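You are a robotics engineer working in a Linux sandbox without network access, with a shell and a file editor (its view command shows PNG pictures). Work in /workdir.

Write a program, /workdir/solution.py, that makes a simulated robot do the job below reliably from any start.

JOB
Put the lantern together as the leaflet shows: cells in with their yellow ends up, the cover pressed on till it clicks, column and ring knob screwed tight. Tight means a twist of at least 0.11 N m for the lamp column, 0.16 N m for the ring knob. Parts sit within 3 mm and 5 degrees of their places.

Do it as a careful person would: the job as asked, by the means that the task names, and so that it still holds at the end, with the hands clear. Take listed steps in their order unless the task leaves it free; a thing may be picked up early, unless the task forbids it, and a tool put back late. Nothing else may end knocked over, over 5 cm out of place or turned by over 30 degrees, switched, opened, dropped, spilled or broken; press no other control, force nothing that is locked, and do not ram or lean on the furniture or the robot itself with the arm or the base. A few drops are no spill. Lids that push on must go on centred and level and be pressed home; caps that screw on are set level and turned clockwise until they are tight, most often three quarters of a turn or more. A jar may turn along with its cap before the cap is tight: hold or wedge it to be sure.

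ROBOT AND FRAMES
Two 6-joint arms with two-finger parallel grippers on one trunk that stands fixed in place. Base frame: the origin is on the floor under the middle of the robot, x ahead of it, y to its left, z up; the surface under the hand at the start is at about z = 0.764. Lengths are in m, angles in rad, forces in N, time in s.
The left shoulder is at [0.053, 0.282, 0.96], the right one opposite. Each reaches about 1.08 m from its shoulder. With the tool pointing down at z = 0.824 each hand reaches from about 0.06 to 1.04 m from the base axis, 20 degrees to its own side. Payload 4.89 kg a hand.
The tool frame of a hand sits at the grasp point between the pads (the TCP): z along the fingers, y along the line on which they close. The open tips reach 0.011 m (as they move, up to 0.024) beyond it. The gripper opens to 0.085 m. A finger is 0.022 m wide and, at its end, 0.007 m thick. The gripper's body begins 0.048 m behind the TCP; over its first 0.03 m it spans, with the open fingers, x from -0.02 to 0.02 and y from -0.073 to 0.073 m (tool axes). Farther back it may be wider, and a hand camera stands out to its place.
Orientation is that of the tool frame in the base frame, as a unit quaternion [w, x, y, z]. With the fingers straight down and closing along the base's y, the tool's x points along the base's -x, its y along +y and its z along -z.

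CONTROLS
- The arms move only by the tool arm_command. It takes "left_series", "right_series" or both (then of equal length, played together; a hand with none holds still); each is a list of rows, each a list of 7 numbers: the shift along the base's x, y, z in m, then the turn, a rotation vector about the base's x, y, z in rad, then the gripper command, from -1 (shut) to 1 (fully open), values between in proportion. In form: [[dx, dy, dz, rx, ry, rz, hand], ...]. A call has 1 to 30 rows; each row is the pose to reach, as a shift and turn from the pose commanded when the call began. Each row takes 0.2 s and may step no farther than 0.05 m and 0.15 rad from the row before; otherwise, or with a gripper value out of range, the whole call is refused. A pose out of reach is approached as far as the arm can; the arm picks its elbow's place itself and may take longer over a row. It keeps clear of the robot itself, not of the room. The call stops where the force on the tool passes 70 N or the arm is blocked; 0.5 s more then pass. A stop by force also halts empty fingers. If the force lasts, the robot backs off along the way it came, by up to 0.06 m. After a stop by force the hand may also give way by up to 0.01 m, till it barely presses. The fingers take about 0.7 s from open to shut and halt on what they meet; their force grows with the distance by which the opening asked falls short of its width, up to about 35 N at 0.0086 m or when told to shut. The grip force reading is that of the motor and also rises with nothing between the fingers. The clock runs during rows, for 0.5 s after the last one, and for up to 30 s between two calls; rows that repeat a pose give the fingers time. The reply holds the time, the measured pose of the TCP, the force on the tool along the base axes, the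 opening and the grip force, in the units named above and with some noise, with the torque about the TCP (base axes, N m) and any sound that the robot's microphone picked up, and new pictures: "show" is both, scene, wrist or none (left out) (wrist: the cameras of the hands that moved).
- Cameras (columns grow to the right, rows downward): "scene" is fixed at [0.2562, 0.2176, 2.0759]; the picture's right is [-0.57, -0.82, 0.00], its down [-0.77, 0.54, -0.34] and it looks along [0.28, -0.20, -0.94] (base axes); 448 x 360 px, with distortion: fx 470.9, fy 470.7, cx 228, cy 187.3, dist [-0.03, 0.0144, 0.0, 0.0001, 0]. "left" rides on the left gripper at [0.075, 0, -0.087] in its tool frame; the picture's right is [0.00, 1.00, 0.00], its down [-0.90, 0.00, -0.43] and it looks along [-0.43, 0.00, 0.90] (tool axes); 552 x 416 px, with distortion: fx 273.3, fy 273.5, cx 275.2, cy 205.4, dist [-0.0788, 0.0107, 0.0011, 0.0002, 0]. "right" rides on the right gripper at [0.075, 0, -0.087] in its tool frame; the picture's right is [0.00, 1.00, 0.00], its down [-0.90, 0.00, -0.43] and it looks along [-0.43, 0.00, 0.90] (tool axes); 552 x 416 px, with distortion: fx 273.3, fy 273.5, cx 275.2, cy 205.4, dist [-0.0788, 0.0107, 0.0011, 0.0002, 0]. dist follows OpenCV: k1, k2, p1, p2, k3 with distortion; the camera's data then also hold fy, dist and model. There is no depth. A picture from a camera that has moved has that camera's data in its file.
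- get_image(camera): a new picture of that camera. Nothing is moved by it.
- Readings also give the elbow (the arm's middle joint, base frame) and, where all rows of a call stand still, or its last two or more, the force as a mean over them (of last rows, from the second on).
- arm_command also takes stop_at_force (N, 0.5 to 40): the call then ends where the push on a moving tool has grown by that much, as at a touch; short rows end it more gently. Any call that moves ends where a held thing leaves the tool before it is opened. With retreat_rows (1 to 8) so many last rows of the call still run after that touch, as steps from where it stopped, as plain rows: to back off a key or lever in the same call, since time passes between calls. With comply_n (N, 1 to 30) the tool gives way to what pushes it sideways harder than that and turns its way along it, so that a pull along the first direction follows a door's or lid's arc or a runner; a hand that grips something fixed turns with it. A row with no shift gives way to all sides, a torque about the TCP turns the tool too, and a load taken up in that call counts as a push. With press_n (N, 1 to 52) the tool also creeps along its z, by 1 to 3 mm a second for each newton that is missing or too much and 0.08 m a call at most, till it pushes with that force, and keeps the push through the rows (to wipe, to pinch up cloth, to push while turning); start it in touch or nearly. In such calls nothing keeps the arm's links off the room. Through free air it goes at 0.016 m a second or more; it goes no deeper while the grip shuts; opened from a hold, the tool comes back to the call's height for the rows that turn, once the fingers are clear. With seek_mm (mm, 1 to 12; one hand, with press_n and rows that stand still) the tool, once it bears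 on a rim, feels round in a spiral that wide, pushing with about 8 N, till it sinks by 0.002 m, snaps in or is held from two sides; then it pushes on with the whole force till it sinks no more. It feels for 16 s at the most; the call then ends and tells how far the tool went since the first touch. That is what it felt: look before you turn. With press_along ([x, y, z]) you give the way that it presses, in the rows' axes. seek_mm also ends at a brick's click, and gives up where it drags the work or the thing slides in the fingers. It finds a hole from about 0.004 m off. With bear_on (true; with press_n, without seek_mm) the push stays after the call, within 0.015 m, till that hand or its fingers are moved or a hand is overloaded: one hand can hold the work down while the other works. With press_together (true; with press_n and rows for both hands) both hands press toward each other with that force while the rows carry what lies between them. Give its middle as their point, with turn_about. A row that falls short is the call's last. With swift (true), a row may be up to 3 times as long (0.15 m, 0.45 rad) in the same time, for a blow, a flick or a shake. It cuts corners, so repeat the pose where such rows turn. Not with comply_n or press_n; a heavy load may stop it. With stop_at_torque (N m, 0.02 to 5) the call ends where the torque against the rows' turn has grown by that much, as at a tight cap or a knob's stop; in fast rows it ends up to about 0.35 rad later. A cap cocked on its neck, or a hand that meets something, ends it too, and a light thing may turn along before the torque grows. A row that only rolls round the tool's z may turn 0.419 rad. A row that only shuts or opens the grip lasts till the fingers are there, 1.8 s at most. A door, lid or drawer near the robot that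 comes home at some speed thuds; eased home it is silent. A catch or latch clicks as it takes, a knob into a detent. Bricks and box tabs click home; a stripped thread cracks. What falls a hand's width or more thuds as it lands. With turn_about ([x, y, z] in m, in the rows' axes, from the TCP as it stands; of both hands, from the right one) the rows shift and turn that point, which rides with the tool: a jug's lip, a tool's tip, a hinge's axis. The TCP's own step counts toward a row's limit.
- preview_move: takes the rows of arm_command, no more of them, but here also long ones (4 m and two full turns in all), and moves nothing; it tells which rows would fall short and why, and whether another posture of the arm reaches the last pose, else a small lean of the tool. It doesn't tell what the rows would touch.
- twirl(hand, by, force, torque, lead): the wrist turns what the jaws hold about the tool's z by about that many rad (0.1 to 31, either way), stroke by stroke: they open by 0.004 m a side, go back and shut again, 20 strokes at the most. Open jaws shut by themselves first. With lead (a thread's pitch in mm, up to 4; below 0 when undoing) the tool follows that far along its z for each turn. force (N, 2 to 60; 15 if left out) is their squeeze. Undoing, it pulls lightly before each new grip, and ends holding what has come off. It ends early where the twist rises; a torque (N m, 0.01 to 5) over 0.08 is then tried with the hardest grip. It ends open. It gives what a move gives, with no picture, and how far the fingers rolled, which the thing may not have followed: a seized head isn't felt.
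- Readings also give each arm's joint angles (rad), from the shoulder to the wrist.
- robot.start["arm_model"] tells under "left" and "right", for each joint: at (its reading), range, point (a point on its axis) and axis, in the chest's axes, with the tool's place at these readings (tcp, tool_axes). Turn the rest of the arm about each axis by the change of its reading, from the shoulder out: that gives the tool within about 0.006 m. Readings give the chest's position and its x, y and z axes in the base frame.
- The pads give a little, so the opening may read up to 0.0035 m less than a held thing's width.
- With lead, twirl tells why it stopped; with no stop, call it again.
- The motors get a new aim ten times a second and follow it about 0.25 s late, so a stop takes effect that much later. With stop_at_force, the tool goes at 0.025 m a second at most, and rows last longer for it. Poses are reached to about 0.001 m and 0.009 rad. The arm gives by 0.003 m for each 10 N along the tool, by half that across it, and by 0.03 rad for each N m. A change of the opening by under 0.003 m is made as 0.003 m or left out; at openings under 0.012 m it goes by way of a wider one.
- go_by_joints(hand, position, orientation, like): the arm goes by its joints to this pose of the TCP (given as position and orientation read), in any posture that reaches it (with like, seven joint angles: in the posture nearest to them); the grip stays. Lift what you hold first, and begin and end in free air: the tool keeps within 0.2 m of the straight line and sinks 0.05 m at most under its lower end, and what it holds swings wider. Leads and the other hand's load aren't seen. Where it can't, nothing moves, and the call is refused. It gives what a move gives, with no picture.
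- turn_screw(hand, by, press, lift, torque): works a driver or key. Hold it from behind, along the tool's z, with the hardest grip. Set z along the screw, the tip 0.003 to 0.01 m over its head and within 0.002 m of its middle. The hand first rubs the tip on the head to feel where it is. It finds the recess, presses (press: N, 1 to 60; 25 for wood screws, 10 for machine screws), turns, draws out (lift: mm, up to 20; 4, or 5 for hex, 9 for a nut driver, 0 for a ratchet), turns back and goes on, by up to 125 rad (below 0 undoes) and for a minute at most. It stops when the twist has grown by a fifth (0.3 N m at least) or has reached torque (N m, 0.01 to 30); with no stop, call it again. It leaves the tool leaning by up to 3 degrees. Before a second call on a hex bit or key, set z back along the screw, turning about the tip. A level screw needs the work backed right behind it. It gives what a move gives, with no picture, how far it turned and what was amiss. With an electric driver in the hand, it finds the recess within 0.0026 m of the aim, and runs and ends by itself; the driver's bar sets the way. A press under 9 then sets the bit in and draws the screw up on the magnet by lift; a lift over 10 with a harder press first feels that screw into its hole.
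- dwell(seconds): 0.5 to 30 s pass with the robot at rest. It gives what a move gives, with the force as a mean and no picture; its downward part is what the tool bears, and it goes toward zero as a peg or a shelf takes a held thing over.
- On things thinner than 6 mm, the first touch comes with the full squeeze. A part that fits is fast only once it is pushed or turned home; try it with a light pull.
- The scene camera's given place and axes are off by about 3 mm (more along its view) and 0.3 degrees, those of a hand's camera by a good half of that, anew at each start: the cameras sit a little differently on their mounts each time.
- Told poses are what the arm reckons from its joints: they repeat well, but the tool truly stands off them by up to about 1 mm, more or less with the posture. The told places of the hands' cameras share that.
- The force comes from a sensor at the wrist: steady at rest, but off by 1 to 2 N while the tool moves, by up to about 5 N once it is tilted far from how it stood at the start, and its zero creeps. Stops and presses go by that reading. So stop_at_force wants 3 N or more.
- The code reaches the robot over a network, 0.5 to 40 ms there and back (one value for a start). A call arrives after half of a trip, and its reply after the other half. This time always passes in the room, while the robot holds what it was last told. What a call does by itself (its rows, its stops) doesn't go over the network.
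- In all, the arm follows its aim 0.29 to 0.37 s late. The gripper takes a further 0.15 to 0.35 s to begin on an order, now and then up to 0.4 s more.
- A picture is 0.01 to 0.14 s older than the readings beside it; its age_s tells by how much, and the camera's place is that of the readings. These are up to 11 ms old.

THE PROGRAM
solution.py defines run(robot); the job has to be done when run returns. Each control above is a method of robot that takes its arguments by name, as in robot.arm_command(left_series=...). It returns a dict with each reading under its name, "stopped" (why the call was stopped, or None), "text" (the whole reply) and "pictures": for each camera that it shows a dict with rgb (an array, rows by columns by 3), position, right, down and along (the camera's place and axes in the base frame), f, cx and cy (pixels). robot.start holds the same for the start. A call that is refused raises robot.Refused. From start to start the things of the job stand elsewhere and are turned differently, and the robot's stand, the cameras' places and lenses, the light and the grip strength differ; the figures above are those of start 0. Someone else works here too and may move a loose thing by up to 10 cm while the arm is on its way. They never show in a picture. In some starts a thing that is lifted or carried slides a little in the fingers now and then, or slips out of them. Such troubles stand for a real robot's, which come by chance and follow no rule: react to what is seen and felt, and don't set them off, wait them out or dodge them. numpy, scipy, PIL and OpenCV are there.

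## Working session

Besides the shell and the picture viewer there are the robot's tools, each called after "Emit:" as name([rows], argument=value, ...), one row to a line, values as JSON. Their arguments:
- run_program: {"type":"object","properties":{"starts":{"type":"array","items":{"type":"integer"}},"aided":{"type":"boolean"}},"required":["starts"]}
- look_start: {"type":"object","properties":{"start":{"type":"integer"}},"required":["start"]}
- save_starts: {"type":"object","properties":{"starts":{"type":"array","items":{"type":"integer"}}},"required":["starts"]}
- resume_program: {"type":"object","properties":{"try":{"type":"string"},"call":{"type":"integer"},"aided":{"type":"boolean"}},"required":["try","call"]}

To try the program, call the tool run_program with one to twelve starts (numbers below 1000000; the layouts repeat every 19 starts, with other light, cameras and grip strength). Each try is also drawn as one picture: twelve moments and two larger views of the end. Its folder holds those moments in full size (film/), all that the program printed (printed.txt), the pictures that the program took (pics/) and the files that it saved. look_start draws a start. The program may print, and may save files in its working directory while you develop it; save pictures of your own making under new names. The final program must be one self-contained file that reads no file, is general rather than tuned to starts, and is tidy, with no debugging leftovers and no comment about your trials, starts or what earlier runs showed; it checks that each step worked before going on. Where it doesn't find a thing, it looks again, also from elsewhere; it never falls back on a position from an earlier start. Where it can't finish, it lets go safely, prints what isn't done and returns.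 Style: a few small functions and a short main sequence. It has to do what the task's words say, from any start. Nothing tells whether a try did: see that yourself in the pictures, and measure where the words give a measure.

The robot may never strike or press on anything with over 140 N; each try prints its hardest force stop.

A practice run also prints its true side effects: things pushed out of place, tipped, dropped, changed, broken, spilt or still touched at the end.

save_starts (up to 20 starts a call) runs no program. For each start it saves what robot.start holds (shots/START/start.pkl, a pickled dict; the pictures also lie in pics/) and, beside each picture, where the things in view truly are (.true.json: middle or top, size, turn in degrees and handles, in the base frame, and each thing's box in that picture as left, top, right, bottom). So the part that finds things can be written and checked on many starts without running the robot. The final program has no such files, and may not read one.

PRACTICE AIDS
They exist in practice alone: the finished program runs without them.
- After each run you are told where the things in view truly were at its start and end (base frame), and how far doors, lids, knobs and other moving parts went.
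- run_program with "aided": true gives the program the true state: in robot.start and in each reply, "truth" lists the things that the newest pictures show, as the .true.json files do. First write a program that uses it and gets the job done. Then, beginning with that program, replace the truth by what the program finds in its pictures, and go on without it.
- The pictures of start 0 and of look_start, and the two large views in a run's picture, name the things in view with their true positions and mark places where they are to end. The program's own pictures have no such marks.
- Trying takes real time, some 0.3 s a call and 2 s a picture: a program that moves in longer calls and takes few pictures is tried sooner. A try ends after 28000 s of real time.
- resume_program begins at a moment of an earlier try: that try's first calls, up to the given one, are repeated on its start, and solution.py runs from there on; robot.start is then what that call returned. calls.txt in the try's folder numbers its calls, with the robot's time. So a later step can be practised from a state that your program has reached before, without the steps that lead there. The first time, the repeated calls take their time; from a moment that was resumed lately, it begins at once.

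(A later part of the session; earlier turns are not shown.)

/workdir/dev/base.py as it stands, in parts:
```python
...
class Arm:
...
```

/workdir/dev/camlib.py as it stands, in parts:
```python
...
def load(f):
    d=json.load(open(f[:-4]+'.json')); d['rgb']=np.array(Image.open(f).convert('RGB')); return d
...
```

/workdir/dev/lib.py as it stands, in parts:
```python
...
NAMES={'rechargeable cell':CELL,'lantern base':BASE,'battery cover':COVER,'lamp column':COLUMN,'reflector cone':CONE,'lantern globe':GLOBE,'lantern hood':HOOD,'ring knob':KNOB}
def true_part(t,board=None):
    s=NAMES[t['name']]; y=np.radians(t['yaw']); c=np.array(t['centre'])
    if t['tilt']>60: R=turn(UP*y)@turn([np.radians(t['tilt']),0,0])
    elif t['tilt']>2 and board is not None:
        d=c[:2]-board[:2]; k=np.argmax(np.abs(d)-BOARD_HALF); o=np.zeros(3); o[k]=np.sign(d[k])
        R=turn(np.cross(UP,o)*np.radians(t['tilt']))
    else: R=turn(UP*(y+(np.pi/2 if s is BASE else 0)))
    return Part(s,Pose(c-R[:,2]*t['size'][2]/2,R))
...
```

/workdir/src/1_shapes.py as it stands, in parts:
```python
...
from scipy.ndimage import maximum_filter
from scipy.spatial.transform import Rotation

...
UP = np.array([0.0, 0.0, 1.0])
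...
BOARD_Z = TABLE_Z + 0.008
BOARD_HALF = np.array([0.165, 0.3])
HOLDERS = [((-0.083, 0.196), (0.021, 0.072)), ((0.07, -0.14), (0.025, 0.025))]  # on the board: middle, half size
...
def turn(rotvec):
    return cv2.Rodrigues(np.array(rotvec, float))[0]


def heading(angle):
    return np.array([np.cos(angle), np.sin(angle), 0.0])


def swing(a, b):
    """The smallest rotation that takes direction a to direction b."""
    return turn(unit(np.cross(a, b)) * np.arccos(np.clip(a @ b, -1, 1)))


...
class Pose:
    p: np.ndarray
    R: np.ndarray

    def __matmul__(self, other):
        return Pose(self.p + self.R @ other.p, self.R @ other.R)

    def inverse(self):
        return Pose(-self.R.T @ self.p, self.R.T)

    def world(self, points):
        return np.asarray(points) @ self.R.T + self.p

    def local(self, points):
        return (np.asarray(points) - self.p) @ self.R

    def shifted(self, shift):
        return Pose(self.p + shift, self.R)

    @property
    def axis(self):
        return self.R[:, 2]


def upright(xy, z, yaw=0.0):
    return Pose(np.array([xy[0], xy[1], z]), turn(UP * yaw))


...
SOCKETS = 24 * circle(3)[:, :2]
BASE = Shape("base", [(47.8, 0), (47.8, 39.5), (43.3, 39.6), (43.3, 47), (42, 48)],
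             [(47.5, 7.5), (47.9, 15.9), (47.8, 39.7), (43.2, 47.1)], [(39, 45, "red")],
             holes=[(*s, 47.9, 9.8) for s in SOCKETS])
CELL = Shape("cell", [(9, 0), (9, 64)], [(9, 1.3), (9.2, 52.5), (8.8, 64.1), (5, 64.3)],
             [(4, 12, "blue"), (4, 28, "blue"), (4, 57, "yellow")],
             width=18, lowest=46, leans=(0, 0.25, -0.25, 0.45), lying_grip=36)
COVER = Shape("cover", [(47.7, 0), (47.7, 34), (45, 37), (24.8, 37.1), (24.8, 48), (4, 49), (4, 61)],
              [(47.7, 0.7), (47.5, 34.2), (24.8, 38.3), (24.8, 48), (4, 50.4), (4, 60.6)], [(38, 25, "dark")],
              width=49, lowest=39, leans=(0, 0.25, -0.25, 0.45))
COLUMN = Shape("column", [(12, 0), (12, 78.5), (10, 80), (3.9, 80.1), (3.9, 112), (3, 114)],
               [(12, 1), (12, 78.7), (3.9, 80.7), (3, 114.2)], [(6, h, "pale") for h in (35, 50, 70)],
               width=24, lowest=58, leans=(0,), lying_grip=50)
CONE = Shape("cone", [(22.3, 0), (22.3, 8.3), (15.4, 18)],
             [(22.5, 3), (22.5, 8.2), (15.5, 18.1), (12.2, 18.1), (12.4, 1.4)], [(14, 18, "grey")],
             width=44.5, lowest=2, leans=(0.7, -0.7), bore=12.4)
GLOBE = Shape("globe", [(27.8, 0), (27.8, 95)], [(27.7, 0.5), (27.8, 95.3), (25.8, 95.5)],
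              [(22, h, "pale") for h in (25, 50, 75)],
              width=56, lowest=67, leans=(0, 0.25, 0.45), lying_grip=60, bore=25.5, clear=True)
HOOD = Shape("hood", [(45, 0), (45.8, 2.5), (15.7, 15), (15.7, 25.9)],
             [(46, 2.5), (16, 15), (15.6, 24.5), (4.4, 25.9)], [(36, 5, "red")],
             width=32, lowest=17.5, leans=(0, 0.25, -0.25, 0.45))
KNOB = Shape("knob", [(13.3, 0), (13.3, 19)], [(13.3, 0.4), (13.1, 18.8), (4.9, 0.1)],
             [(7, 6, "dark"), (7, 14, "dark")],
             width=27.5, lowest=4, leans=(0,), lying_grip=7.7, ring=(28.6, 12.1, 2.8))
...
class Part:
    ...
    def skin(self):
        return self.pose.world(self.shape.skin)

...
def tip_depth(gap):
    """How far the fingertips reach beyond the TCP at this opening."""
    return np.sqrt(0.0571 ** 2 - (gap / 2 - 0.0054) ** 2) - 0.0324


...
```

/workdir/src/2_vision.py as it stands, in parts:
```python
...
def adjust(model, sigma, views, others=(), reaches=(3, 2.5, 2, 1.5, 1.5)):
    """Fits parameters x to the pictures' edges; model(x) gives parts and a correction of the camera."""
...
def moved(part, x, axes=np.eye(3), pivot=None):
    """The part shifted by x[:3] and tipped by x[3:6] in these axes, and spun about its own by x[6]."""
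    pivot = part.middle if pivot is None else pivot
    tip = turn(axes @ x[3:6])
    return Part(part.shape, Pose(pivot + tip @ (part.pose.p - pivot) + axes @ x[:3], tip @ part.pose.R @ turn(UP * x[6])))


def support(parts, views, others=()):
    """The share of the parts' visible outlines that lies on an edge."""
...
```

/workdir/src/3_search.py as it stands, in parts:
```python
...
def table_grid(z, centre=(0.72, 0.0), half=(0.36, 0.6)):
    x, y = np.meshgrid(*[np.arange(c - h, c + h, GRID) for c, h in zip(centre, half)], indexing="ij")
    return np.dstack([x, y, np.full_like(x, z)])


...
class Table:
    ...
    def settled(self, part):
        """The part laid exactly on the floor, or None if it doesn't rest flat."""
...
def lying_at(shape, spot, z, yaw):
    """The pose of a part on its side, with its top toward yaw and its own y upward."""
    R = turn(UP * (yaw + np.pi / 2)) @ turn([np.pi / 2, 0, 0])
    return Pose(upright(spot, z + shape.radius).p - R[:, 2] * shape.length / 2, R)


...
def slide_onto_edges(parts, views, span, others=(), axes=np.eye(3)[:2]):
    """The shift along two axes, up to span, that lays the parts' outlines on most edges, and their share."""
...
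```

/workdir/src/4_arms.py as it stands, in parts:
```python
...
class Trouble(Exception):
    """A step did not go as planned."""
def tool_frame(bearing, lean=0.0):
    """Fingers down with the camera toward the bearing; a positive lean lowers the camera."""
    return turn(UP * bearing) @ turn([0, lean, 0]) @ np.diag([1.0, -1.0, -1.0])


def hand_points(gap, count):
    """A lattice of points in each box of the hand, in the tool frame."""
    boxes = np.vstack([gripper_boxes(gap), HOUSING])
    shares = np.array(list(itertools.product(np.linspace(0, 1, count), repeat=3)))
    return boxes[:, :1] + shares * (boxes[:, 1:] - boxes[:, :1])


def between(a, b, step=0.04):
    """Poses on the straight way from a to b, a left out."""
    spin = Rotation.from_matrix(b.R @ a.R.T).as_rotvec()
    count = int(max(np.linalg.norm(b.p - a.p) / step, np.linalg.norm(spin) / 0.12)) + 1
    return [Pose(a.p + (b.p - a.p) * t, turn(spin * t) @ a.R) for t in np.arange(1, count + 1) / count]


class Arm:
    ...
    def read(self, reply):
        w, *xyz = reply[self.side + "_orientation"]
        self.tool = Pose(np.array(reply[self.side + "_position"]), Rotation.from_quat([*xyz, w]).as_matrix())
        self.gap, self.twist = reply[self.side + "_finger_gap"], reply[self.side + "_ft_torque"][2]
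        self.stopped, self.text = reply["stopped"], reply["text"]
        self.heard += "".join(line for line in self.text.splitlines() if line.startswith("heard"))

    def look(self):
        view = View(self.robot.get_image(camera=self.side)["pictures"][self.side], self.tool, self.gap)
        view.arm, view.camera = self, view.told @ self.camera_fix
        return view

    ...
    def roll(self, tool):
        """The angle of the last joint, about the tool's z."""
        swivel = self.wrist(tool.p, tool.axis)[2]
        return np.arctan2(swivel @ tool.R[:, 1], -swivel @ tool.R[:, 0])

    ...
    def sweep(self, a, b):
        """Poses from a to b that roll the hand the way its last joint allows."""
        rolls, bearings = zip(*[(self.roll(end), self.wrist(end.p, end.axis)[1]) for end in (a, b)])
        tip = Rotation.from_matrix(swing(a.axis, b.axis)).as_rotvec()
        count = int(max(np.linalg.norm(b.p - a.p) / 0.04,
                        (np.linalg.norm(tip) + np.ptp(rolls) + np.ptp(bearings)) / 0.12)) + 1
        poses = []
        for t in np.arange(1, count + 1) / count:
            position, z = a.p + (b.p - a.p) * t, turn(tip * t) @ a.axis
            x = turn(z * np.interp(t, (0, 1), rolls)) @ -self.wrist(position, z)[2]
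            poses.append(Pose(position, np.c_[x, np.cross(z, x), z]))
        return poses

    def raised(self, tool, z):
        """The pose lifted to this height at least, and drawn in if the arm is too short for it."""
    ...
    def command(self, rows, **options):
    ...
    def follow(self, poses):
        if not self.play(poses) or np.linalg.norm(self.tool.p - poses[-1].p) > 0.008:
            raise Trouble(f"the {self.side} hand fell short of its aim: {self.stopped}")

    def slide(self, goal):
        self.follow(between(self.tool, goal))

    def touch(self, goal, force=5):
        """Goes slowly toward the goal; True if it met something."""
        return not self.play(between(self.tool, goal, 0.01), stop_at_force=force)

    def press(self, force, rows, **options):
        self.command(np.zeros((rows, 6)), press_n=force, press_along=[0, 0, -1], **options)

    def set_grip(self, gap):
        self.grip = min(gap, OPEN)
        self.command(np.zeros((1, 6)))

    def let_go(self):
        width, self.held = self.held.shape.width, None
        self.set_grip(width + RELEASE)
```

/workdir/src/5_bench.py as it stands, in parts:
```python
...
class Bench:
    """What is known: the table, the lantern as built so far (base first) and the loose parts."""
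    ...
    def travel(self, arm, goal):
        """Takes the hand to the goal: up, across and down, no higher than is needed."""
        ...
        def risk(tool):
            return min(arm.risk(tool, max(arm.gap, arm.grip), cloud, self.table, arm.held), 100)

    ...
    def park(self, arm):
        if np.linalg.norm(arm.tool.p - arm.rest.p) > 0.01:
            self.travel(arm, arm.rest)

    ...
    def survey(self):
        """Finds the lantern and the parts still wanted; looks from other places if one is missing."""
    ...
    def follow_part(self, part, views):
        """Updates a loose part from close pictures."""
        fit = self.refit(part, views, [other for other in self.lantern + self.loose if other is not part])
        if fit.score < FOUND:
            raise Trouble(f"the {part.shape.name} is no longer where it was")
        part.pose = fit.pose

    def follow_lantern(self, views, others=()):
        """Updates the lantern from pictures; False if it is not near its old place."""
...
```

```bash
cd /workdir && cat > src/6_plans.py <<'E'
# ---------------------------------------------------------------- choosing how to take a part

HOVER = 0.05
ABOVE = 0.008


@dataclass
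class Plan:
    """One carry: the grasp in the part's resting frame, and the poses of part and tool at the other end."""
    cost: float
    arm: Arm
    part: Part
    grasp: Pose
    target: Pose
    tool: Pose


def spun(angle):
    return Pose(np.zeros(3), turn(UP * angle))


def resting_frame(part):
    """The part's own frame; if it lies, spun so that y points up."""
    up = part.pose.R[2]
    return part.pose @ spun(np.arctan2(-up[0], up[1])) if part.lying else part.pose


def standing_grasp(shape, lean):
    """The tool in the part's frame, with the lowest corner of the pads at the shape's lowest height."""
    R, x = tool_frame(0, lean), np.clip(0.02 * lean, -0.007, 0.007)
    height = shape.lowest + (0.011 - abs(x)) * abs(np.sin(lean))
    return Pose(UP * height - R @ [x, 0, tip_depth(shape.width)], R)


def lying_grasp(shape, lean):
    """The tool in the frame of a lying part, with the lowest corner of the pads a little under its axis."""
    R, bite = tool_frame(0, lean), max(0.0065, 0.4 * shape.radius)
    depth = (bite - 0.011 * abs(np.cos(lean))) / abs(np.sin(lean))
    return spun(np.sign(lean) * np.pi / 2) @ Pose(UP * shape.lying_grip - R @ [0, 0, tip_depth(shape.width) - depth], R)


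def way_in(part, tool, extra=0.0):
    """The shift back from a grasp that brings the fingertips clear of the part."""
    way = UP if part.lying else part.pose.axis
    tips = tool.world(hand_points(part.shape.width, 2)[0])
    return way * ((part.skin @ way).max() - (tips @ way).min() + 0.01 + extra)


def cheapest(bench, arm, cloud, options, gap):
    """Of options (price, tool, way back, label), the one whose straight way is least tight: cost and label."""
    best, choice = np.inf, None
    options = [(price + 0.05 * abs(arm.roll(tool)), tool, way, label) for price, tool, way, label in options]
    for price, tool, way, label in sorted(options, key=lambda option: option[0]):
        worst, steps = 0.0, np.linspace(0, 1, int(np.linalg.norm(way) / 0.025) + 2)
        for t in np.roll(steps, 1):
            if price + worst < best:
                worst = max(worst, arm.risk(tool.shifted(way * t), gap, cloud, bench.table))
        if price + worst < best:
            best, choice = price + worst, label
    return best, choice


def best_pick(bench, arm, cloud, part, grasp):
    """The grasp turned about the part's axis to where it has most room."""
    spins = (0, 0.2, -0.2) if part.lying else np.arange(24) * np.pi / 12
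    fussy = part.lying or part.shape.ring is not None
    options = []
    for spin in spins:
        tool = resting_frame(part) @ spun(spin) @ grasp
        options.append((2 * fussy * abs(np.sin(spin)), tool, way_in(part, tool, HOVER), spun(spin) @ grasp))
    return cheapest(bench, arm, cloud, options, part.shape.width + APPROACH)


def best_plan(bench, part, grasps, targets, rise):
    """The best carry with one of the grasps (price, pose) to one of the targets (price, pose), or None."""
    best = Plan(np.inf, *[None] * 5)
    for arm in bench.arms:
        cloud = bench.cloud(arm, part, bench.other(arm).rest)
        reach = 0.5 * np.linalg.norm(part.middle - arm.shoulder)
        for price, grasp in grasps:
            cost, chosen = best_pick(bench, arm, cloud, part, grasp) if price + reach < best.cost else (np.inf, None)
            if price + reach + cost < best.cost:
                options = [(toll, target @ grasp, UP * rise, target) for toll, target in targets]
                more, target = cheapest(bench, arm, cloud, options, part.shape.width + RELEASE)
                if price + reach + cost + more < best.cost:
                    best = Plan(price + reach + cost + more, arm, part, chosen, target, target @ grasp)
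    return best if best.arm else None


def free_spots(bench, part, count=8):
    """Free places on the board, each with a price: best near the part and in easy reach of both arms."""
    board, room = bench.table.board, part.shape.radius + part.shape.length / 4
    spots = board.world(table_grid(0.0, (0, 0), BOARD_HALF - room - 0.01)[::4, ::4].reshape(-1, 3))
    cloud = np.vstack([bench.table.clutter, *[other.skin for other in bench.lantern + bench.loose if other is not part]])
    free = cKDTree(cloud[:, :2]).query(spots[:, :2])[0] - room
    reach = np.max([np.linalg.norm((spots - arm.shoulder)[:, :2], axis=1) for arm in bench.arms], axis=0)
    prices = np.linalg.norm(spots - part.middle, axis=1) + 5 * np.maximum(reach - 0.8, 0) + 10 * np.maximum(0.05 - free, 0)
    chosen = []
    for k in np.argsort(prices):
        if free[k] > 0.015 and all(np.linalg.norm(spots[k] - spot) > 0.045 for _, spot in chosen):
            chosen.append((prices[k], spots[k]))
    return chosen[:count]


def standing_places(bench, part):
    return [(price, upright(spot, spot[2], yaw)) for price, spot in free_spots(bench, part) for yaw in np.arange(12) * np.pi / 6]


def lying_places(bench, part, righting):
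    """Places to lay a part down such that it can be taken from there to stand it up."""
    places = []
    for (price, spot), yaw in itertools.product(free_spots(bench, part, 4), np.arange(12) * np.pi / 6):
        there = Part(part.shape, lying_at(part.shape, spot, spot[2], yaw))
        cost = min(best_pick(bench, arm, bench.cloud(arm, part, bench.other(arm).rest), there, righting)[0]
                   for arm in bench.arms)
        if cost < np.inf:
            places.append((price + cost, there.pose))
    return places


def plan_carry(bench, part, seat):
    """A carry to the seat if there is one; else one that leaves the part handier. Tells which it is."""
    shape = part.shape
    if not part.lying:
        grasps = [(2 * abs(lean) + 0.2 * (lean < 0), standing_grasp(shape, lean)) for lean in shape.leans]
        seats = [(0.0, seat @ spun(yaw)) for yaw in np.arange(24) * np.pi / 12]
        direct = best_plan(bench, part, grasps, seats, bench.lantern_top + ABOVE - seat.p[2])
        return direct or best_plan(bench, part, grasps, standing_places(bench, part), 0.03), bool(direct)
    righting = [(3 * abs(lean - 0.77), lying_grasp(shape, lean)) for lean in (0.77, 0.65, 0.9)]
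    plumb = [(2 * abs(off), lying_grasp(shape, side * np.pi / 2 + off)) for off in (0, 0.25, -0.25) for side in (1, -1)]
    return (best_plan(bench, part, righting, standing_places(bench, part), 0.03)
            or best_plan(bench, part, plumb, lying_places(bench, part, righting[0][1]), 0.03)), False


E
cat > src/7_skills.py <<'E'
# ---------------------------------------------------------------- the steps

THREAD_PLAY = 0.004  # a part that is not yet screwed or pressed home rests this much over its seat
TIGHTENING = {COLUMN: (0.24, 0.025), KNOB: (0.29, 0.06)}  # twist to reach, turn per step
BRACE_GAP = 0.064


def pick(bench, plan):
    """Comes down on the part, looking twice, grips it and lifts it."""
    arm, part = plan.arm, plan.part
    bench.park(bench.other(arm))
    arm.grip = part.shape.width + APPROACH
    tool = resting_frame(part) @ plan.grasp
    bench.travel(arm, tool.shifted(way_in(part, tool, HOVER)))
    for back in (1, 0):
        bench.follow_part(part, [arm.look()])
        tool = resting_frame(part) @ plan.grasp
        arm.slide(tool.shifted(way_in(part, tool))) if back else None
    if arm.touch(tool, force=6):
        raise Trouble(f"the fingers met something over the {part.shape.name}")
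    arm.set_grip(0.0)
    if abs(arm.gap - part.shape.width) > 0.003:
        raise Trouble(f"the fingers did not close on the {part.shape.name}")
    arm.held = Part(part.shape, tool.inverse() @ part.pose)
    bench.loose.remove(part)
    arm.slide(tool.shifted(UP * np.linalg.norm(way_in(part, tool))))


def gauge(arm, view):
    """Updates where the part sits in the fingers."""
    tool, fits = view.tool, []
    part = Part(arm.held.shape, tool @ arm.held.pose)
    axes = np.array([part.pose.axis, np.cross(tool.R[:, 1], part.pose.axis)])
    for shift in (np.zeros(3), slide_onto_edges([part], [view], 0.01, axes=axes)[0]):
        guess = Part(part.shape, part.pose.shifted(shift))
        x = adjust(lambda x: ([moved(guess, x, tool.R, tool.p)], None),
                   [0.0015, 0.0004, 0.0015, 0.008, 0.03, 0.008, 0.2], [view], reaches=(6, 4, 3, 2, 1.5))
        fits.append(moved(guess, x, tool.R, tool.p))
        fits[-1].score = support(fits[-1:], [view]) - 10 * np.linalg.norm(shift)
    best = max(fits, key=lambda fit: fit.score)
    arm.held.pose = tool.inverse() @ best.pose
    return best


def aimed(arm, tool, target):
    """The planned tool pose, mended so that the held part comes to the target."""
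    R = swing(tool.R @ arm.held.pose.axis, target.axis) @ tool.R
    return Pose(target.p - R @ arm.held.pose.p, R)


def withdraw(bench, arm, top):
    """Straight up until the fingertips are over this height."""
    tips = arm.tool.world(hand_points(arm.gap, 2)[0])[:, 2].min()
    arm.slide(arm.tool.shifted(UP * max(top + 0.01 - tips, 0.01)))


def set_down(bench, arm, tool, target):
    """Puts the held part down on the board."""
    bench.travel(arm, aimed(arm, tool, target).shifted(UP * 0.025))
    gauge(arm, arm.look())
    goal = aimed(arm, tool, target)
    arm.slide(goal.shifted(UP * 0.008))
    arm.touch(goal.shifted(UP * -0.005), force=4)
    part = Part(arm.held.shape, arm.tool @ arm.held.pose)
    arm.let_go()
    bench.loose.append(bench.table.settled(part) or part)
    withdraw(bench, arm, part.skin[:, 2].max())


def sight(bench, arm, tool, seat):
    """Holds the part over the lantern and finds both in the hand's pictures. Gives the tool's goal and its way up."""
    def goal():
        return aimed(arm, tool, bench.seat(seat))

    way, views = UP * (bench.lantern_top + ABOVE - bench.seat(seat).p[2]), []
    if arm.held.shape.radius > 0.04:
        asides = [goal().shifted(way + tool.R @ aside * [1, 1, 0])
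                  for aside in ([-0.08, 0, 0], [0, 0.1, 0], [0, -0.1, 0], [0.08, 0, 0])]
        cloud = bench.cloud(arm)
        bench.travel(arm, min(asides, key=lambda pose: round(min(arm.risk(pose, arm.gap, cloud, bench.table), 9) + 0.3)))
        views.append(arm.look())
        if not bench.follow_lantern(views, [gauge(arm, views[-1])]):
            raise Trouble("the lantern is no longer where it was")
        views = []
    bench.travel(arm, goal().shifted(way))
    views.append(arm.look())
    if not bench.follow_lantern(views, [gauge(arm, views[-1])]):
        raise Trouble("the lantern is no longer where it was")
    return goal(), way


def insert(bench, arm, tool, seat):
    """Lowers the held part onto its seat; feels for the opening if it stands on a rim."""
    play = THREAD_PLAY if arm.held.shape in (COVER, COLUMN, KNOB) else 0.0
    for _ in range(3):
        goal, way = sight(bench, arm, tool, seat)
        arm.slide(goal.shifted(way - UP * 0.002))
        for feel in (False, True):
            if feel:
                arm.press(8, 2, seek_mm=3)
            below = arm.tool.shifted(UP * (goal.p[2] - 0.006 - arm.tool.p[2]))
            if arm.touch(below) and arm.tool.p[2] - goal.p[2] < play + 0.003:
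                return
        arm.slide(arm.tool.shifted(UP * (goal.p[2] + way[2] - arm.tool.p[2])))
    raise Trouble(f"the {arm.held.shape.name} does not go onto its seat")


def press_home(arm):
    for force in (25, 40):
        arm.press(force, 10)
        if "snap" in arm.heard or "click" in arm.heard:
            return
    raise Trouble("the cover did not click")


def brace(bench, arm):
    """Straddles the lantern with the open fingers and bears on the cover's shoulder. Gives the way back out."""
    other, options = bench.other(arm), []
    rolled = [other.skin(other.tool @ spun(angle)) for angle in np.arange(1, 8) * np.pi / 4]
    for bearing, lean in itertools.product(np.arange(24) * np.pi / 12, (1.0, 1.1)):
        R = tool_frame(bearing, lean)
        tool = Pose(bench.seat(SHOULDER).p + UP * 0.008 - R @ [0.011, 0, tip_depth(BRACE_GAP)], R)
        options.append((0.0, tool, heading(bearing) * 0.08, (tool, heading(bearing) * 0.08)))
    cost, choice = cheapest(bench, arm, np.vstack([bench.cloud(arm), *rolled]), options, BRACE_GAP)
    if not choice:
        raise Trouble("the other hand can't get at the lantern to hold it")
    (tool, way), arm.grip = choice, BRACE_GAP
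    bench.travel(arm, tool.shifted(way))
    arm.slide(tool)
    if not arm.touch(tool.shifted(UP * -0.018), force=4):
        raise Trouble("the other hand did not meet the cover")
    arm.press(15, 3, bear_on=True)
    return [tool, tool.shifted(way)]


def tighten(arm, shape):
    """Turns on in small steps, with a full grip, until the twist is there."""
    twist, step = TIGHTENING[shape]
    for _ in range(3):
        if arm.roll(arm.tool) > 0.3:
            arm.follow(arm.sweep(arm.tool, arm.tool @ spun(-np.pi)))
        arm.command(np.zeros((4, 6)))
        idle = arm.twist
        arm.set_grip(0.0)
        while arm.twist - idle < twist and arm.roll(arm.tool) < MAX_ROLL - step:
            arm.command([[0, 0, 0, 0, 0, -step]] * 4)
        tight = arm.twist - idle >= twist
        arm.set_grip(shape.width + RELEASE)
        if tight:
            return
    raise Trouble(f"the {shape.name} does not come tight")


def screw(bench, arm):
    """Runs the held part down its thread and tightens it, while the other hand holds the lantern."""
    shape, helper = arm.held.shape, bench.other(arm)
    way_out = brace(bench, helper)
    try:
        arm.held, arm.grip = None, shape.width + RELEASE
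        for _ in range(3):
            arm.read(arm.robot.twirl(hand=arm.side, by=12, force=15, torque=0.2, lead=1.25))
            if "twist" in arm.text:
                return tighten(arm, shape)
        raise Trouble(f"the {shape.name} turns without taking the thread")
    finally:
        for pose in way_out:
            helper.slide(pose)


def mount(bench, plan, seat):
    """Puts the held part on the lantern, makes it fast, lets go and checks that it is there."""
    arm, shape = plan.arm, plan.part.shape
    arm.heard = ""
    insert(bench, arm, plan.tool, seat)
    part = Part(shape, Pose(bench.seat(seat).p, np.eye(3)))
    if shape is COVER:
        press_home(arm)
    if shape in TIGHTENING:
        screw(bench, arm)
    else:
        arm.let_go()
    bench.lantern.append(part)
    withdraw(bench, arm, bench.lantern_top + 0.01)
    view = arm.look()
    if not bench.follow_lantern([view]) or support(bench.lantern[-1:], [view], bench.lantern[:-1]) < 0.1:
        bench.lantern.pop()
        raise Trouble(f"the {shape.name} is not seen on the lantern")
    bench.wanted.remove(shape)


def recover(bench):
    """Empties the hands safely and takes them up, clear of everything."""
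    for arm in bench.arms:
        if arm.held and abs(arm.gap - arm.held.shape.width) <= 0.005:
            part = Part(arm.held.shape, arm.tool @ arm.held.pose)
            grasp = Pose(np.zeros(3), np.eye(3)) @ arm.held.pose.inverse()
            options = [(price, target @ grasp, UP * 0.03, target) for price, target in standing_places(bench, part)]
            _, target = cheapest(bench, arm, bench.cloud(arm), options, part.shape.width + RELEASE)
            set_down(bench, arm, target @ grasp, target)
        elif arm.grip == 0:
            arm.held = None
            arm.set_grip(arm.gap + APPROACH)
        if arm.tool.p[2] < 0.95:
            arm.play(between(arm.tool, arm.tool.shifted(UP * 0.04)))


def install(bench, shape, seat):
    """Brings one part to its seat, by way of other places if need be, and tries again after trouble."""
    for _ in range(10):
        try:
            parts = sorted((part for part in bench.loose if part.shape is shape), key=lambda part: part.lying)
            plans = (plan_carry(bench, part, bench.seat(seat)) for part in parts)
            plan, direct = next((choice for choice in plans if choice[0]), (None, False))
            if not plan:
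                raise Trouble(f"no {shape.name} is found that can be taken")
            pick(bench, plan)
            if direct:
                return mount(bench, plan, seat)
            set_down(bench, plan.arm, plan.tool, plan.target)
        except Trouble as trouble:
            print(f"Looking again: {trouble}.")
            recover(bench)
            bench.survey()
    raise Trouble(f"the {shape.name} could not be put in")


# Each part with the place of its foot in the base's frame, in the leaflet's order.
SHOULDER = (0, 0, 0.077)
STEPS = [(CELL, (*socket / 1000, 0.006)) for socket in SOCKETS] + [
    (COVER, (0, 0, 0.04)), (COLUMN, (0, 0, 0.089)), (CONE, (0, 0, 0.089)),
    (GLOBE, SHOULDER), (HOOD, (0, 0, 0.166)), (KNOB, (0, 0, 0.192))]


def run(robot):
    bench = Bench(robot, [shape for shape, _ in STEPS])
    try:
        bench.survey()
        for shape, seat in STEPS:
            install(bench, shape, seat)
        print("The lantern is together.")
    except Trouble as trouble:
        print(f"Stopped: {trouble}. Not done: {', '.join(shape.name for shape in bench.wanted)}.")
        recover(bench)
    for arm in bench.arms:
        bench.park(arm)
E
python - <<'E'
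p='/workdir/src/5_bench.py'; s=open(p).read()
s=s.replace('''    @property
    def lantern_top''','''    def seat(self, place):
        return Pose(self.lantern[0].pose.world(place), np.eye(3))

    @property
    def lantern_top''')
open(p,'w').write(s)
p='/workdir/src/1_shapes.py'; s=open(p).read()
s=s.replace("from scipy.spatial.transform","from scipy.spatial import cKDTree\nfrom scipy.spatial.transform")
open(p,'w').write(s)
E
cat > dev/plan_test.py <<'E'
# kinematic dry run of the planner on the saved layouts
exec(open('/workdir/dev/lib.py').read())
class Fake:
    Refused=KeyError
    def __init__(s,k): s.start=pickle.load(open(f'shots/{k}/start.pkl','rb'))
def play(self,poses,**o):
    prev=self.tool
    for p in poses:
        d=np.linalg.norm(p.p-prev.p); a=np.linalg.norm(Rotation.from_matrix(p.R@prev.R.T).as_rotvec())
        if d>0.048 or a>0.135: print('   STEP',round(d,3),round(a,3))
        prev=p
    self.tool=poses[-1]; self.gap=self.held.shape.width if self.held else self.grip; self.stopped=None; return True
Arm.play=play
def layout(k,rng=None):
    T={}
    for f in glob.glob(f'shots/{k}/pics/*.true.json'):
        t=json.load(open(f)); t=t if isinstance(t,list) else t['things']
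        for x in t: T[x['name'],tuple(x['centre'])]=x
    T=list(T.values()); b=np.array([x for x in T if 'base' in x['name']][0]['centre']); bt=b+[0.01,0,0]
    parts=[true_part(t,bt) for t in T if t['name'] in NAMES]
    for p in parts:
        if p.shape is CELL and p.lying and p.pose.axis@(p.middle-bt)<0: p.pose=Pose(p.middle+p.pose.axis*0.032,turn(UP*np.pi)@p.pose.R)
    B=Bench(Fake(k),[s for s,_ in STEPS]); t=B.table
    t.board=upright(bt,BOARD_Z); t.leaflet=t.board@Pose(np.array([0.185,0,-0.008]),turn([0,0.5,0]))
    t.leaflet.p[1]={-0.08:-0.035,0.12:0.04}.get(round(bt[1],2),bt[1])
    t.clutter=np.vstack([t.leaflet.world([(0,y,z) for y in np.linspace(-1,1,38)*0.22 for z in np.arange(0,0.31,0.012)]),*[t.board.world(table_grid(0.016,m,h).reshape(-1,3)) for m,h in HOLDERS],
      *[t.board.world(table_grid(0.05,m,h)[::2,::2].reshape(-1,3)) for m,h in (((0.17,0.47),(0.07,0.05)),((0,-0.47),(0.15,0.015)),((0.14,-0.47),(0.03,0.05)))]])
    B.lantern=[p for p in parts if p.shape is BASE]; B.loose=[t.settled(p) or p for p in parts if p.shape is not BASE]
    for a in B.arms: a.tool=a.rest
    return B
def dry(B):
    o=''
    for shape,seat in STEPS:
        for n in range(4):
            parts=sorted((p for p in B.loose if p.shape is shape),key=lambda p:p.lying)
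            plan,direct=next((c for c in (plan_carry(B,p,B.seat(seat)) for p in parts) if c[0]),(None,False))
            if not plan: return o+' NOPLAN '+shape.name
            a,part=plan.arm,plan.part
            o+=' %s%s%s:%.1f'%(shape.name[:3],'' if direct else '~',a.side[0].upper(),plan.cost)+('/%.2f'%np.arccos(-plan.tool.axis[2]) if direct and plan.tool.axis[2]>-0.99 and shape is not CONE else '')
            try:
                B.park(B.other(a)); a.grip=shape.width+APPROACH; tool=resting_frame(part)@plan.grasp
                B.travel(a,tool.shifted(way_in(part,tool,HOVER))); a.held=Part(shape,tool.inverse()@part.pose); B.loose.remove(part); a.grip=0; a.gap=shape.width
                a.tool=tool.shifted(UP*np.linalg.norm(way_in(part,tool)))
                goal=aimed(a,plan.tool,plan.target)
                B.travel(a,goal.shifted(UP*(B.lantern_top+ABOVE-plan.target.p[2] if direct else 0.025))); a.tool=goal
                new=Part(shape,goal@a.held.pose)
                if direct and shape in TIGHTENING:
                    h=B.other(a); h.touch=lambda *x,**k:True; h.press=lambda *x,**k:None
                    out=brace(B,h); o+='(%.1f)'%np.arctan2(*(out[1].p-out[0].p)[1::-1]); h.tool=out[1]
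                a.held=None; a.grip=a.gap=shape.width+RELEASE
                (B.lantern if direct else B.loose).append(new); withdraw(B,a,B.lantern_top+0.01 if direct else new.skin[:,2].max())
            except Trouble as e: return o+f' TROUBLE {e}'
            if direct: break
        else: return o+' LOOP'
    return o
if __name__=='__main__':
  for k in map(int,sys.argv[1:]):
    t0=time.time(); print(k,dry(layout(k)),round(time.time()-t0),flush=True)
E
export OMP_NUM_THREADS=1 OPENBLAS_NUM_THREADS=1; (python dev/plan_test.py 0 1 2 3 4 5 6 7 8 9 > tmp/p1.txt 2>&1 &  python dev/plan_test.py 10 11 12 13 14 15 16 17 18 > tmp/p2.txt 2>&1; wait); cat tmp/p1.txt tmp/p2.txt | cut -c1-250 | head -60
```

```text
0  celL:0.7 cel~R:1.1 celL:0.7 cel~L:1.2 celR:0.7 covL:0.4 colR:0.4(2.6) conR:2.3 gloR:0.7 hooR:0.3 kno~R:2.9 knoR:0.6(2.9) 6
   STEP 0.039 0.142
1  celL:0.8 celL:0.7 celL:0.8 covL:0.4 colR:0.5(2.6) conR:2.3 gloR:1.1/0.25 hooL:0.4 kno~R:2.0 knoL:0.7(-2.9) 6
2  celL:0.8 celR:0.7 celL:0.8 covR:1.0/0.25 colR:0.4(2.6) conR:2.1 gloR:0.7 hooR:0.4 kno~L:1.5 knoR:0.6(2.6) 6
3  celL:0.7 celL:0.7 cel~L:1.4 celL:0.8 covL:0.4 colR:0.4(2.9) conR:2.5 gloR:0.6 hooR:0.3 kno~L:2.4 knoR:0.6(2.9) 8
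4  celR:0.7 celR:0.7 celR:0.8 covL:0.4 colR:0.4(2.6) conR:2.4 gloR:0.7 hooR:0.3 kno~R:1.6 kno~R:1.1 knoR:0.6(2.6) 8
   STEP 0.032 0.153
   STEP 0.032 0.148
   STEP 0.032 0.143
   STEP 0.032 0.138
5  celL:0.7 celL:0.7 celR:0.7 covL:0.4 colR:0.4(2.9) conR:2.3 gloR:0.7 hooR:0.3 kno~L:3.2 knoR:0.6(2.6) 8
6  celL:0.8 celR:0.7 celL:0.7 covL:0.4 colR:0.4(2.6) conR:2.3 gloR:0.7 hooR:0.4 kno~L:1.5 knoR:0.6(2.6) 5
7  celL:0.7 celL:0.7 cel~L:1.4 celL:0.8 covL:0.4 colR:0.5(2.6) conR:2.3 gloR:1.1/0.25 hooR:0.6 kno~L:0.8 kno~L:1.1 knoL:0.6(-2.6) 8
8  celR:0.7 celL:0.7 cel~L:1.3 celL:0.7 covL:0.4 colR:0.4(2.9) conR:2.3 gloR:0.7 hooR:0.3 kno~L:1.5 knoL:0.7(-2.9) 6
9  celL:0.7 celL:0.8 celL:0.7 covL:0.4 colR:1.6(2.9) conR:2.3 gloR:1.1/0.25 hooL:0.6 kno~R:1.3 kno~R:1.5 knoL:0.6(-2.6) 10
10  celL:0.8 celL:0.7 celL:0.8 covL:1.0/0.25 colR:0.4(2.6) conR:2.4 gloR:0.6 hooR:0.4 kno~R:3.0 knoR:0.7(2.9) 7
11  celL:0.6 celL:0.7 cel~L:1.1 celL:0.7 covL:0.4 colR:0.4(2.9) conR:2.3 gloR:0.7 hooR:0.3 kno~R:2.7 kno~R:1.5 knoR:0.6(2.6) 8
12  celL:0.7 cel~L:1.2 celL:0.7 cel~R:1.4 celL:0.7 covL:0.4 colR:0.4(2.9) conR:2.3 gloR:0.7 hooR:0.3 kno~L:2.8 knoL:0.6(-2.6) 7
13  celR:0.8 celL:0.7 celL:0.8 covL:1.0/0.25 colR:0.4(2.6) conR:2.2 NOPLAN globe 4
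14  celL:0.7 celL:0.8 cel~L:1.3 celL:0.8 covL:0.4 colR:1.5(2.9) conR:2.2 gloL:0.7 hooR:0.9/0.25 kno~R:1.3 kno~R:1.5 knoL:0.7(-2.6) 8
   STEP 0.03 0.138
   STEP 0.03 0.138
15  celL:0.7 celL:0.7 cel~L:1.2 celR:0.8 covL:0.4 colR:0.4(2.1) conR:2.3 gloR:0.6 hooR:0.4 kno~L:1.1 kno~R:1.2 knoR:0.6(2.9) 10
   STEP 0.038 0.161
   STEP 0.038 0.151
   STEP 0.038 0.142
16  celL:0.7 celL:0.7 cel~R:1.1 celR:0.7 covL:0.4 colR:0.4(2.6) conR:2.5 gloR:0.6 hooR:0.3 kno~R:1.3 knoL:0.7(-2.9) 7
17  celL:0.7 celL:0.7 celL:0.7 covL:0.4 colR:0.4(2.9) conR:2.3 gloR:0.7 hooR:0.3 kno~R:1.7 knoR:0.7(2.9) 7
18  celL:1.2 celR:0.8 celR:0.8 covL:0.6 colR:0.4(2.6) conR:2.2 gloR:1.1/0.25 hooR:0.3 kno~R:2.1 knoR:0.8(2.9) 7
```

```bash
cd /workdir && python - <<'E'
p='src/1_shapes.py'; s=open(p).read()
s=s.replace("leans=(0, 0.25, 0.45), lying_grip=60","leans=(0, 0.25, 0.45, 0.65), lying_grip=60")
open(p,'w').write(s)
p='src/4_arms.py'; s=open(p).read()
s=s.replace('''        return poses

    def raised''','''        return [pose for start, end in zip([a, *poses], poses) for pose in between(start, end)]

    def raised''').replace('''np.linalg.norm(b.p - a.p) / 0.04,
                        (np.linalg.norm(tip) + np.ptp(rolls) + np.ptp(bearings)) / 0.12)) + 1''','''np.linalg.norm(b.p - a.p) / 0.039,
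                        (np.linalg.norm(tip) + np.ptp(rolls) + np.ptp(bearings)) / 0.115)) + 1''')
open(p,'w').write(s)
E
cat > dev/wrap.py <<'E'


# ======== development logging
import pickle, time, traceback
_N={'rechargeable cell':CELL,'lantern base':BASE,'battery cover':COVER,'lamp column':COLUMN,'reflector cone':CONE,'lantern globe':GLOBE,'lantern hood':HOOD,'ring knob':KNOB}
_S={'truth':[], 'looks':[], 'log':[], 'n':0, 'clock':0}
def _log(*a): _S['log'].append(f"[{_S['n']} {_S['clock']:.0f}s] "+' '.join(str(x) for x in a))
def _r(v,k=1000,d=1): return np.round(np.asarray(v)*k,d).tolist()
def _err(part):
    c=[t for t in _S['truth'] if _N.get(t['name']) is part.shape]
    if not c: return ''
    t=min(c,key=lambda t:np.linalg.norm(t['centre']-part.middle))
    return f"err {_r(part.middle-t['centre'])} tilt {np.degrees(np.arccos(min(1,abs(part.pose.axis[2])))):.1f}/{t['tilt']}"
class _Robot:
    def __init__(s,r): s._r=r; s.start=r.start; s.Refused=r.Refused
    def __getattr__(s,name):
        f=getattr(s._r,name)
        def g(**k):
            r=f(**k); _S['n']+=1; _S['clock']=r.get('clock',_S['clock'])
            if name=='get_image': _S['truth']=r.get('truth') or []
            else:
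                side=k.get('hand') or ('left' if 'left_series' in k else 'right')
                odd=[l[:170] for l in r['text'].split('\n') if not l.startswith(('left','right','chest','clock')) and 'force on the tool changed' not in l]
                opts={a:b for a,b in k.items() if 'series' not in a}
                if odd or opts: _log('   ',name,side[0],opts,'p',_r(r[side+'_position']),'F',r[side+'_ft_force'],'gap',r[side+'_finger_gap'],'STOP' if r['stopped'] else '',odd)
                elif len(k[side+'_series'])==4 and k[side+'_series'][0]==k[side+'_series'][3]: _S['log'][-1]+=f" {r[side+'_ft_torque'][2]}"
            return r
        return g
def _wrap(owner,name,after):
    f=owner[name] if isinstance(owner,dict) else getattr(owner,name)
    def g(*a,**k):
        r=f(*a,**k); after(r,*a); return r
    owner.__setitem__(name,g) if isinstance(owner,dict) else setattr(owner,name,g)
_G=globals()
def _look(v,arm):
    B=_S['bench']; P=lambda ps:[(p.shape.name,p.pose.p,p.pose.R) for p in ps]
    _S['looks'].append(dict(n=_S['n'],side=arm.side,p=arm.tool.p,R=arm.tool.R,gap=arm.gap,fix=(arm.camera_fix.p,arm.camera_fix.R),truth=_S['truth'],
        lens={k:x for k,x in v.lens.items() if k!='rgb'},held=P([arm.held] if arm.held else []),lantern=P(B.lantern),loose=P(B.loose)))
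_wrap(Arm,'look',_look)
_wrap(Bench,'__init__',lambda r,b,*a:_S.__setitem__('bench',b))
_wrap(Bench,'survey',lambda r,b:_log('survey',[(p.shape.name,_r(p.middle,1,3),round(float(p.score),2),round(float(p.pose.axis[2]),2)) for p in b.lantern[:1]+b.loose]))
_wrap(Bench,'calibrate',lambda r,b,a:_log('calib',a.side,_r(a.camera_fix.p),_r(Rotation.from_matrix(a.camera_fix.R).as_rotvec()),_err(b.lantern[0])))
_wrap(Bench,'refit',lambda r,b,p,*a:_log('  refit',p.shape.name,'%.2f'%r.score,'moved',_r(r.middle-p.middle),_err(r)))
_wrap(Bench,'follow_lantern',lambda r,b,v,o=():_log('  lantern',r,'%.2f'%support(b.lantern,v[-1:],o),'last %.2f'%support(b.lantern[-1:],v[-1:],[*b.lantern[:-1],*o]),_r(b.lantern[0].pose.p),_err(b.lantern[0])))
_wrap(_G,'gauge',lambda r,a,v:_log('  gauge','%.2f'%r.score,_r(a.held.pose.p),'ax',_r(a.held.pose.axis,1,3),_err(r)))
_wrap(_G,'plan_carry',lambda r,b,p,s:_log('plan',p.shape.name,r[0] and (r[0].arm.side,round(r[0].cost,2),'direct' if r[1] else _r(r[0].target.p,1,3),'hand',_r((r[0].grasp.inverse()@resting_frame(p).inverse()@p.pose).p))))
_wrap(_G,'sight',lambda r,b,a,t,s:_log('  goal',_r(r[0].p)))
_print=print
def print(*a): _log('PRINT',*a); _print(f"[{_S['n']}]",*a)
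_run=run
def run(robot):
    t0=time.time(); c0=time.process_time()
    try: _run(_Robot(robot))
    except Exception: print(traceback.format_exc()[-900:])
    _print('calls',_S['n'],'clock',round(_S['clock']),'real',round(time.time()-t0),'cpu',round(time.process_time()-c0))
    open('log.txt','w').write('\n'.join(_S['log'])+'\n'); pickle.dump(_S['looks'],open('looks.pkl','wb'))
E
cat > mk.sh <<'E'
#!/bin/sh
cd /workdir; if [ "$1" = final ]; then cat src/[0-9]*.py > solution.py; else cat src/[0-9]*.py dev/wrap.py > solution.py; fi; python -m py_compile solution.py
E
chmod +x mk.sh; ./mk.sh; python dev/plan_test.py 13 5
```

```text
13  celR:0.8 celL:0.7 celL:0.8 covL:1.0/0.25 colR:0.4(2.6) conR:2.2 gloR:1.8/0.65 hooR:0.3 kno~R:0.9 kno~R:1.1 knoR:0.7(2.9) 9
5  celL:0.7 celL:0.7 celR:0.7 covL:0.4 colR:0.4(2.9) conR:2.3 gloR:0.7 hooR:0.3 kno~L:3.2 knoR:0.6(2.6) 7
```

Emit:
run_program(starts=[0], aided=true)

```text
start 0: the program ran to its end; ended at 853 s after 511 calls; force stops 0; side effects: none; picture: runs/014_start0/film.png
truly, at the start (base frame, m): rechargeable cell middle [0.655, 0.222, 0.804], turned -17.0 degrees; rechargeable cell middle [0.492, -0.015, 0.773], turned 89.0 degrees; rechargeable cell middle [0.476, 0.144, 0.773], turned 89.0 degrees; reflector cone middle [0.601, -0.188, 0.781], turned 16.0 degrees; lantern globe middle [0.77, -0.302, 0.819], turned -84.0 degrees; lantern hood middle [0.586, -0.284, 0.785], turned -77.0 degrees; battery cover middle [0.782, 0.173, 0.802], turned -64.0 degrees; lamp column middle [0.763, -0.17, 0.829], turned -90.0 degrees; ring knob middle [0.818, -0.199, 0.786], turned -32.0 degrees; lantern base middle [0.683, -0.03, 0.796], turned -90.0 degrees; lantern parts board middle [0.693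, -0.03, 0.776], turned -90.0 degrees; rubber mallet middle [0.71, -0.5, 0.793], turned 6.0 degrees
truly, at the end (base frame, m): reflector cone middle [0.601, -0.188, 0.781], turned 16.0 degrees; lantern globe middle [0.77, -0.302, 0.819], turned -84.0 degrees; lantern hood middle [0.586, -0.284, 0.785], turned -77.0 degrees; battery cover middle [0.684, -0.031, 0.843], turned -81.0 degrees; lamp column middle [0.763, -0.17, 0.829], turned -90.0 degrees; ring knob middle [0.816, -0.197, 0.786], turned -32.0 degrees; right tool box catch middle [0.688, -0.677, 0.896], turned to 0.0 degrees (shut 0.0, open 100.0); yellow t-shirt middle [0.412, -0.8, 0.786], its own corners (two of the hem, then the upper outer ends) [[0.361, -0.823, 0.767], [0.416, -0.794, 0.766], [0.444, -0.862, 0.765], [0.368, -0.685, 0.765]], the middle of its top edge [0.457, -0.765, 0.766], 22% lying open
truly, parts that move: right tool box catch turns from 0 (shut) to 100 (open) degrees: 0 at the start, 0 to 0 on the way, 0 at the end; left tool box catch turns from 0 (shut) to 100 (open) degrees: 0 at the start, 0 to 0 on the way, 0 at the end; spray bottle trigger turns from 0 (shut) to 20 (open) degrees: -0 at the start, -0 to -0 on the way, -0 at the end; tool box lid turns from 0 (shut) to 105 (open) degrees: -0 at the start, -0 to -0 on the way, -0 at the end
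[150] Looking again: the left hand fell short of its aim: None.
[186] Looking again: no cover is found that can be taken.
[222] Looking again: no cover is found that can be taken.
[258] Looking again: no cover is found that can be taken.
[294] Looking again: no cover is found that can be taken.
[330] Looking again: no cover is found that can be taken.
[366] Looking again: no cover is found that can be taken.
[402] Looking again: no cover is found that can be taken.
[438] Looking again: no cover is found that can be taken.
[474] Looking again: no cover is found that can be taken.
[510] Stopped: the cover could not be put in. Not done: cover, column, cone, globe, hood, knob.
calls 511 clock 853 real 485 cpu 112
```

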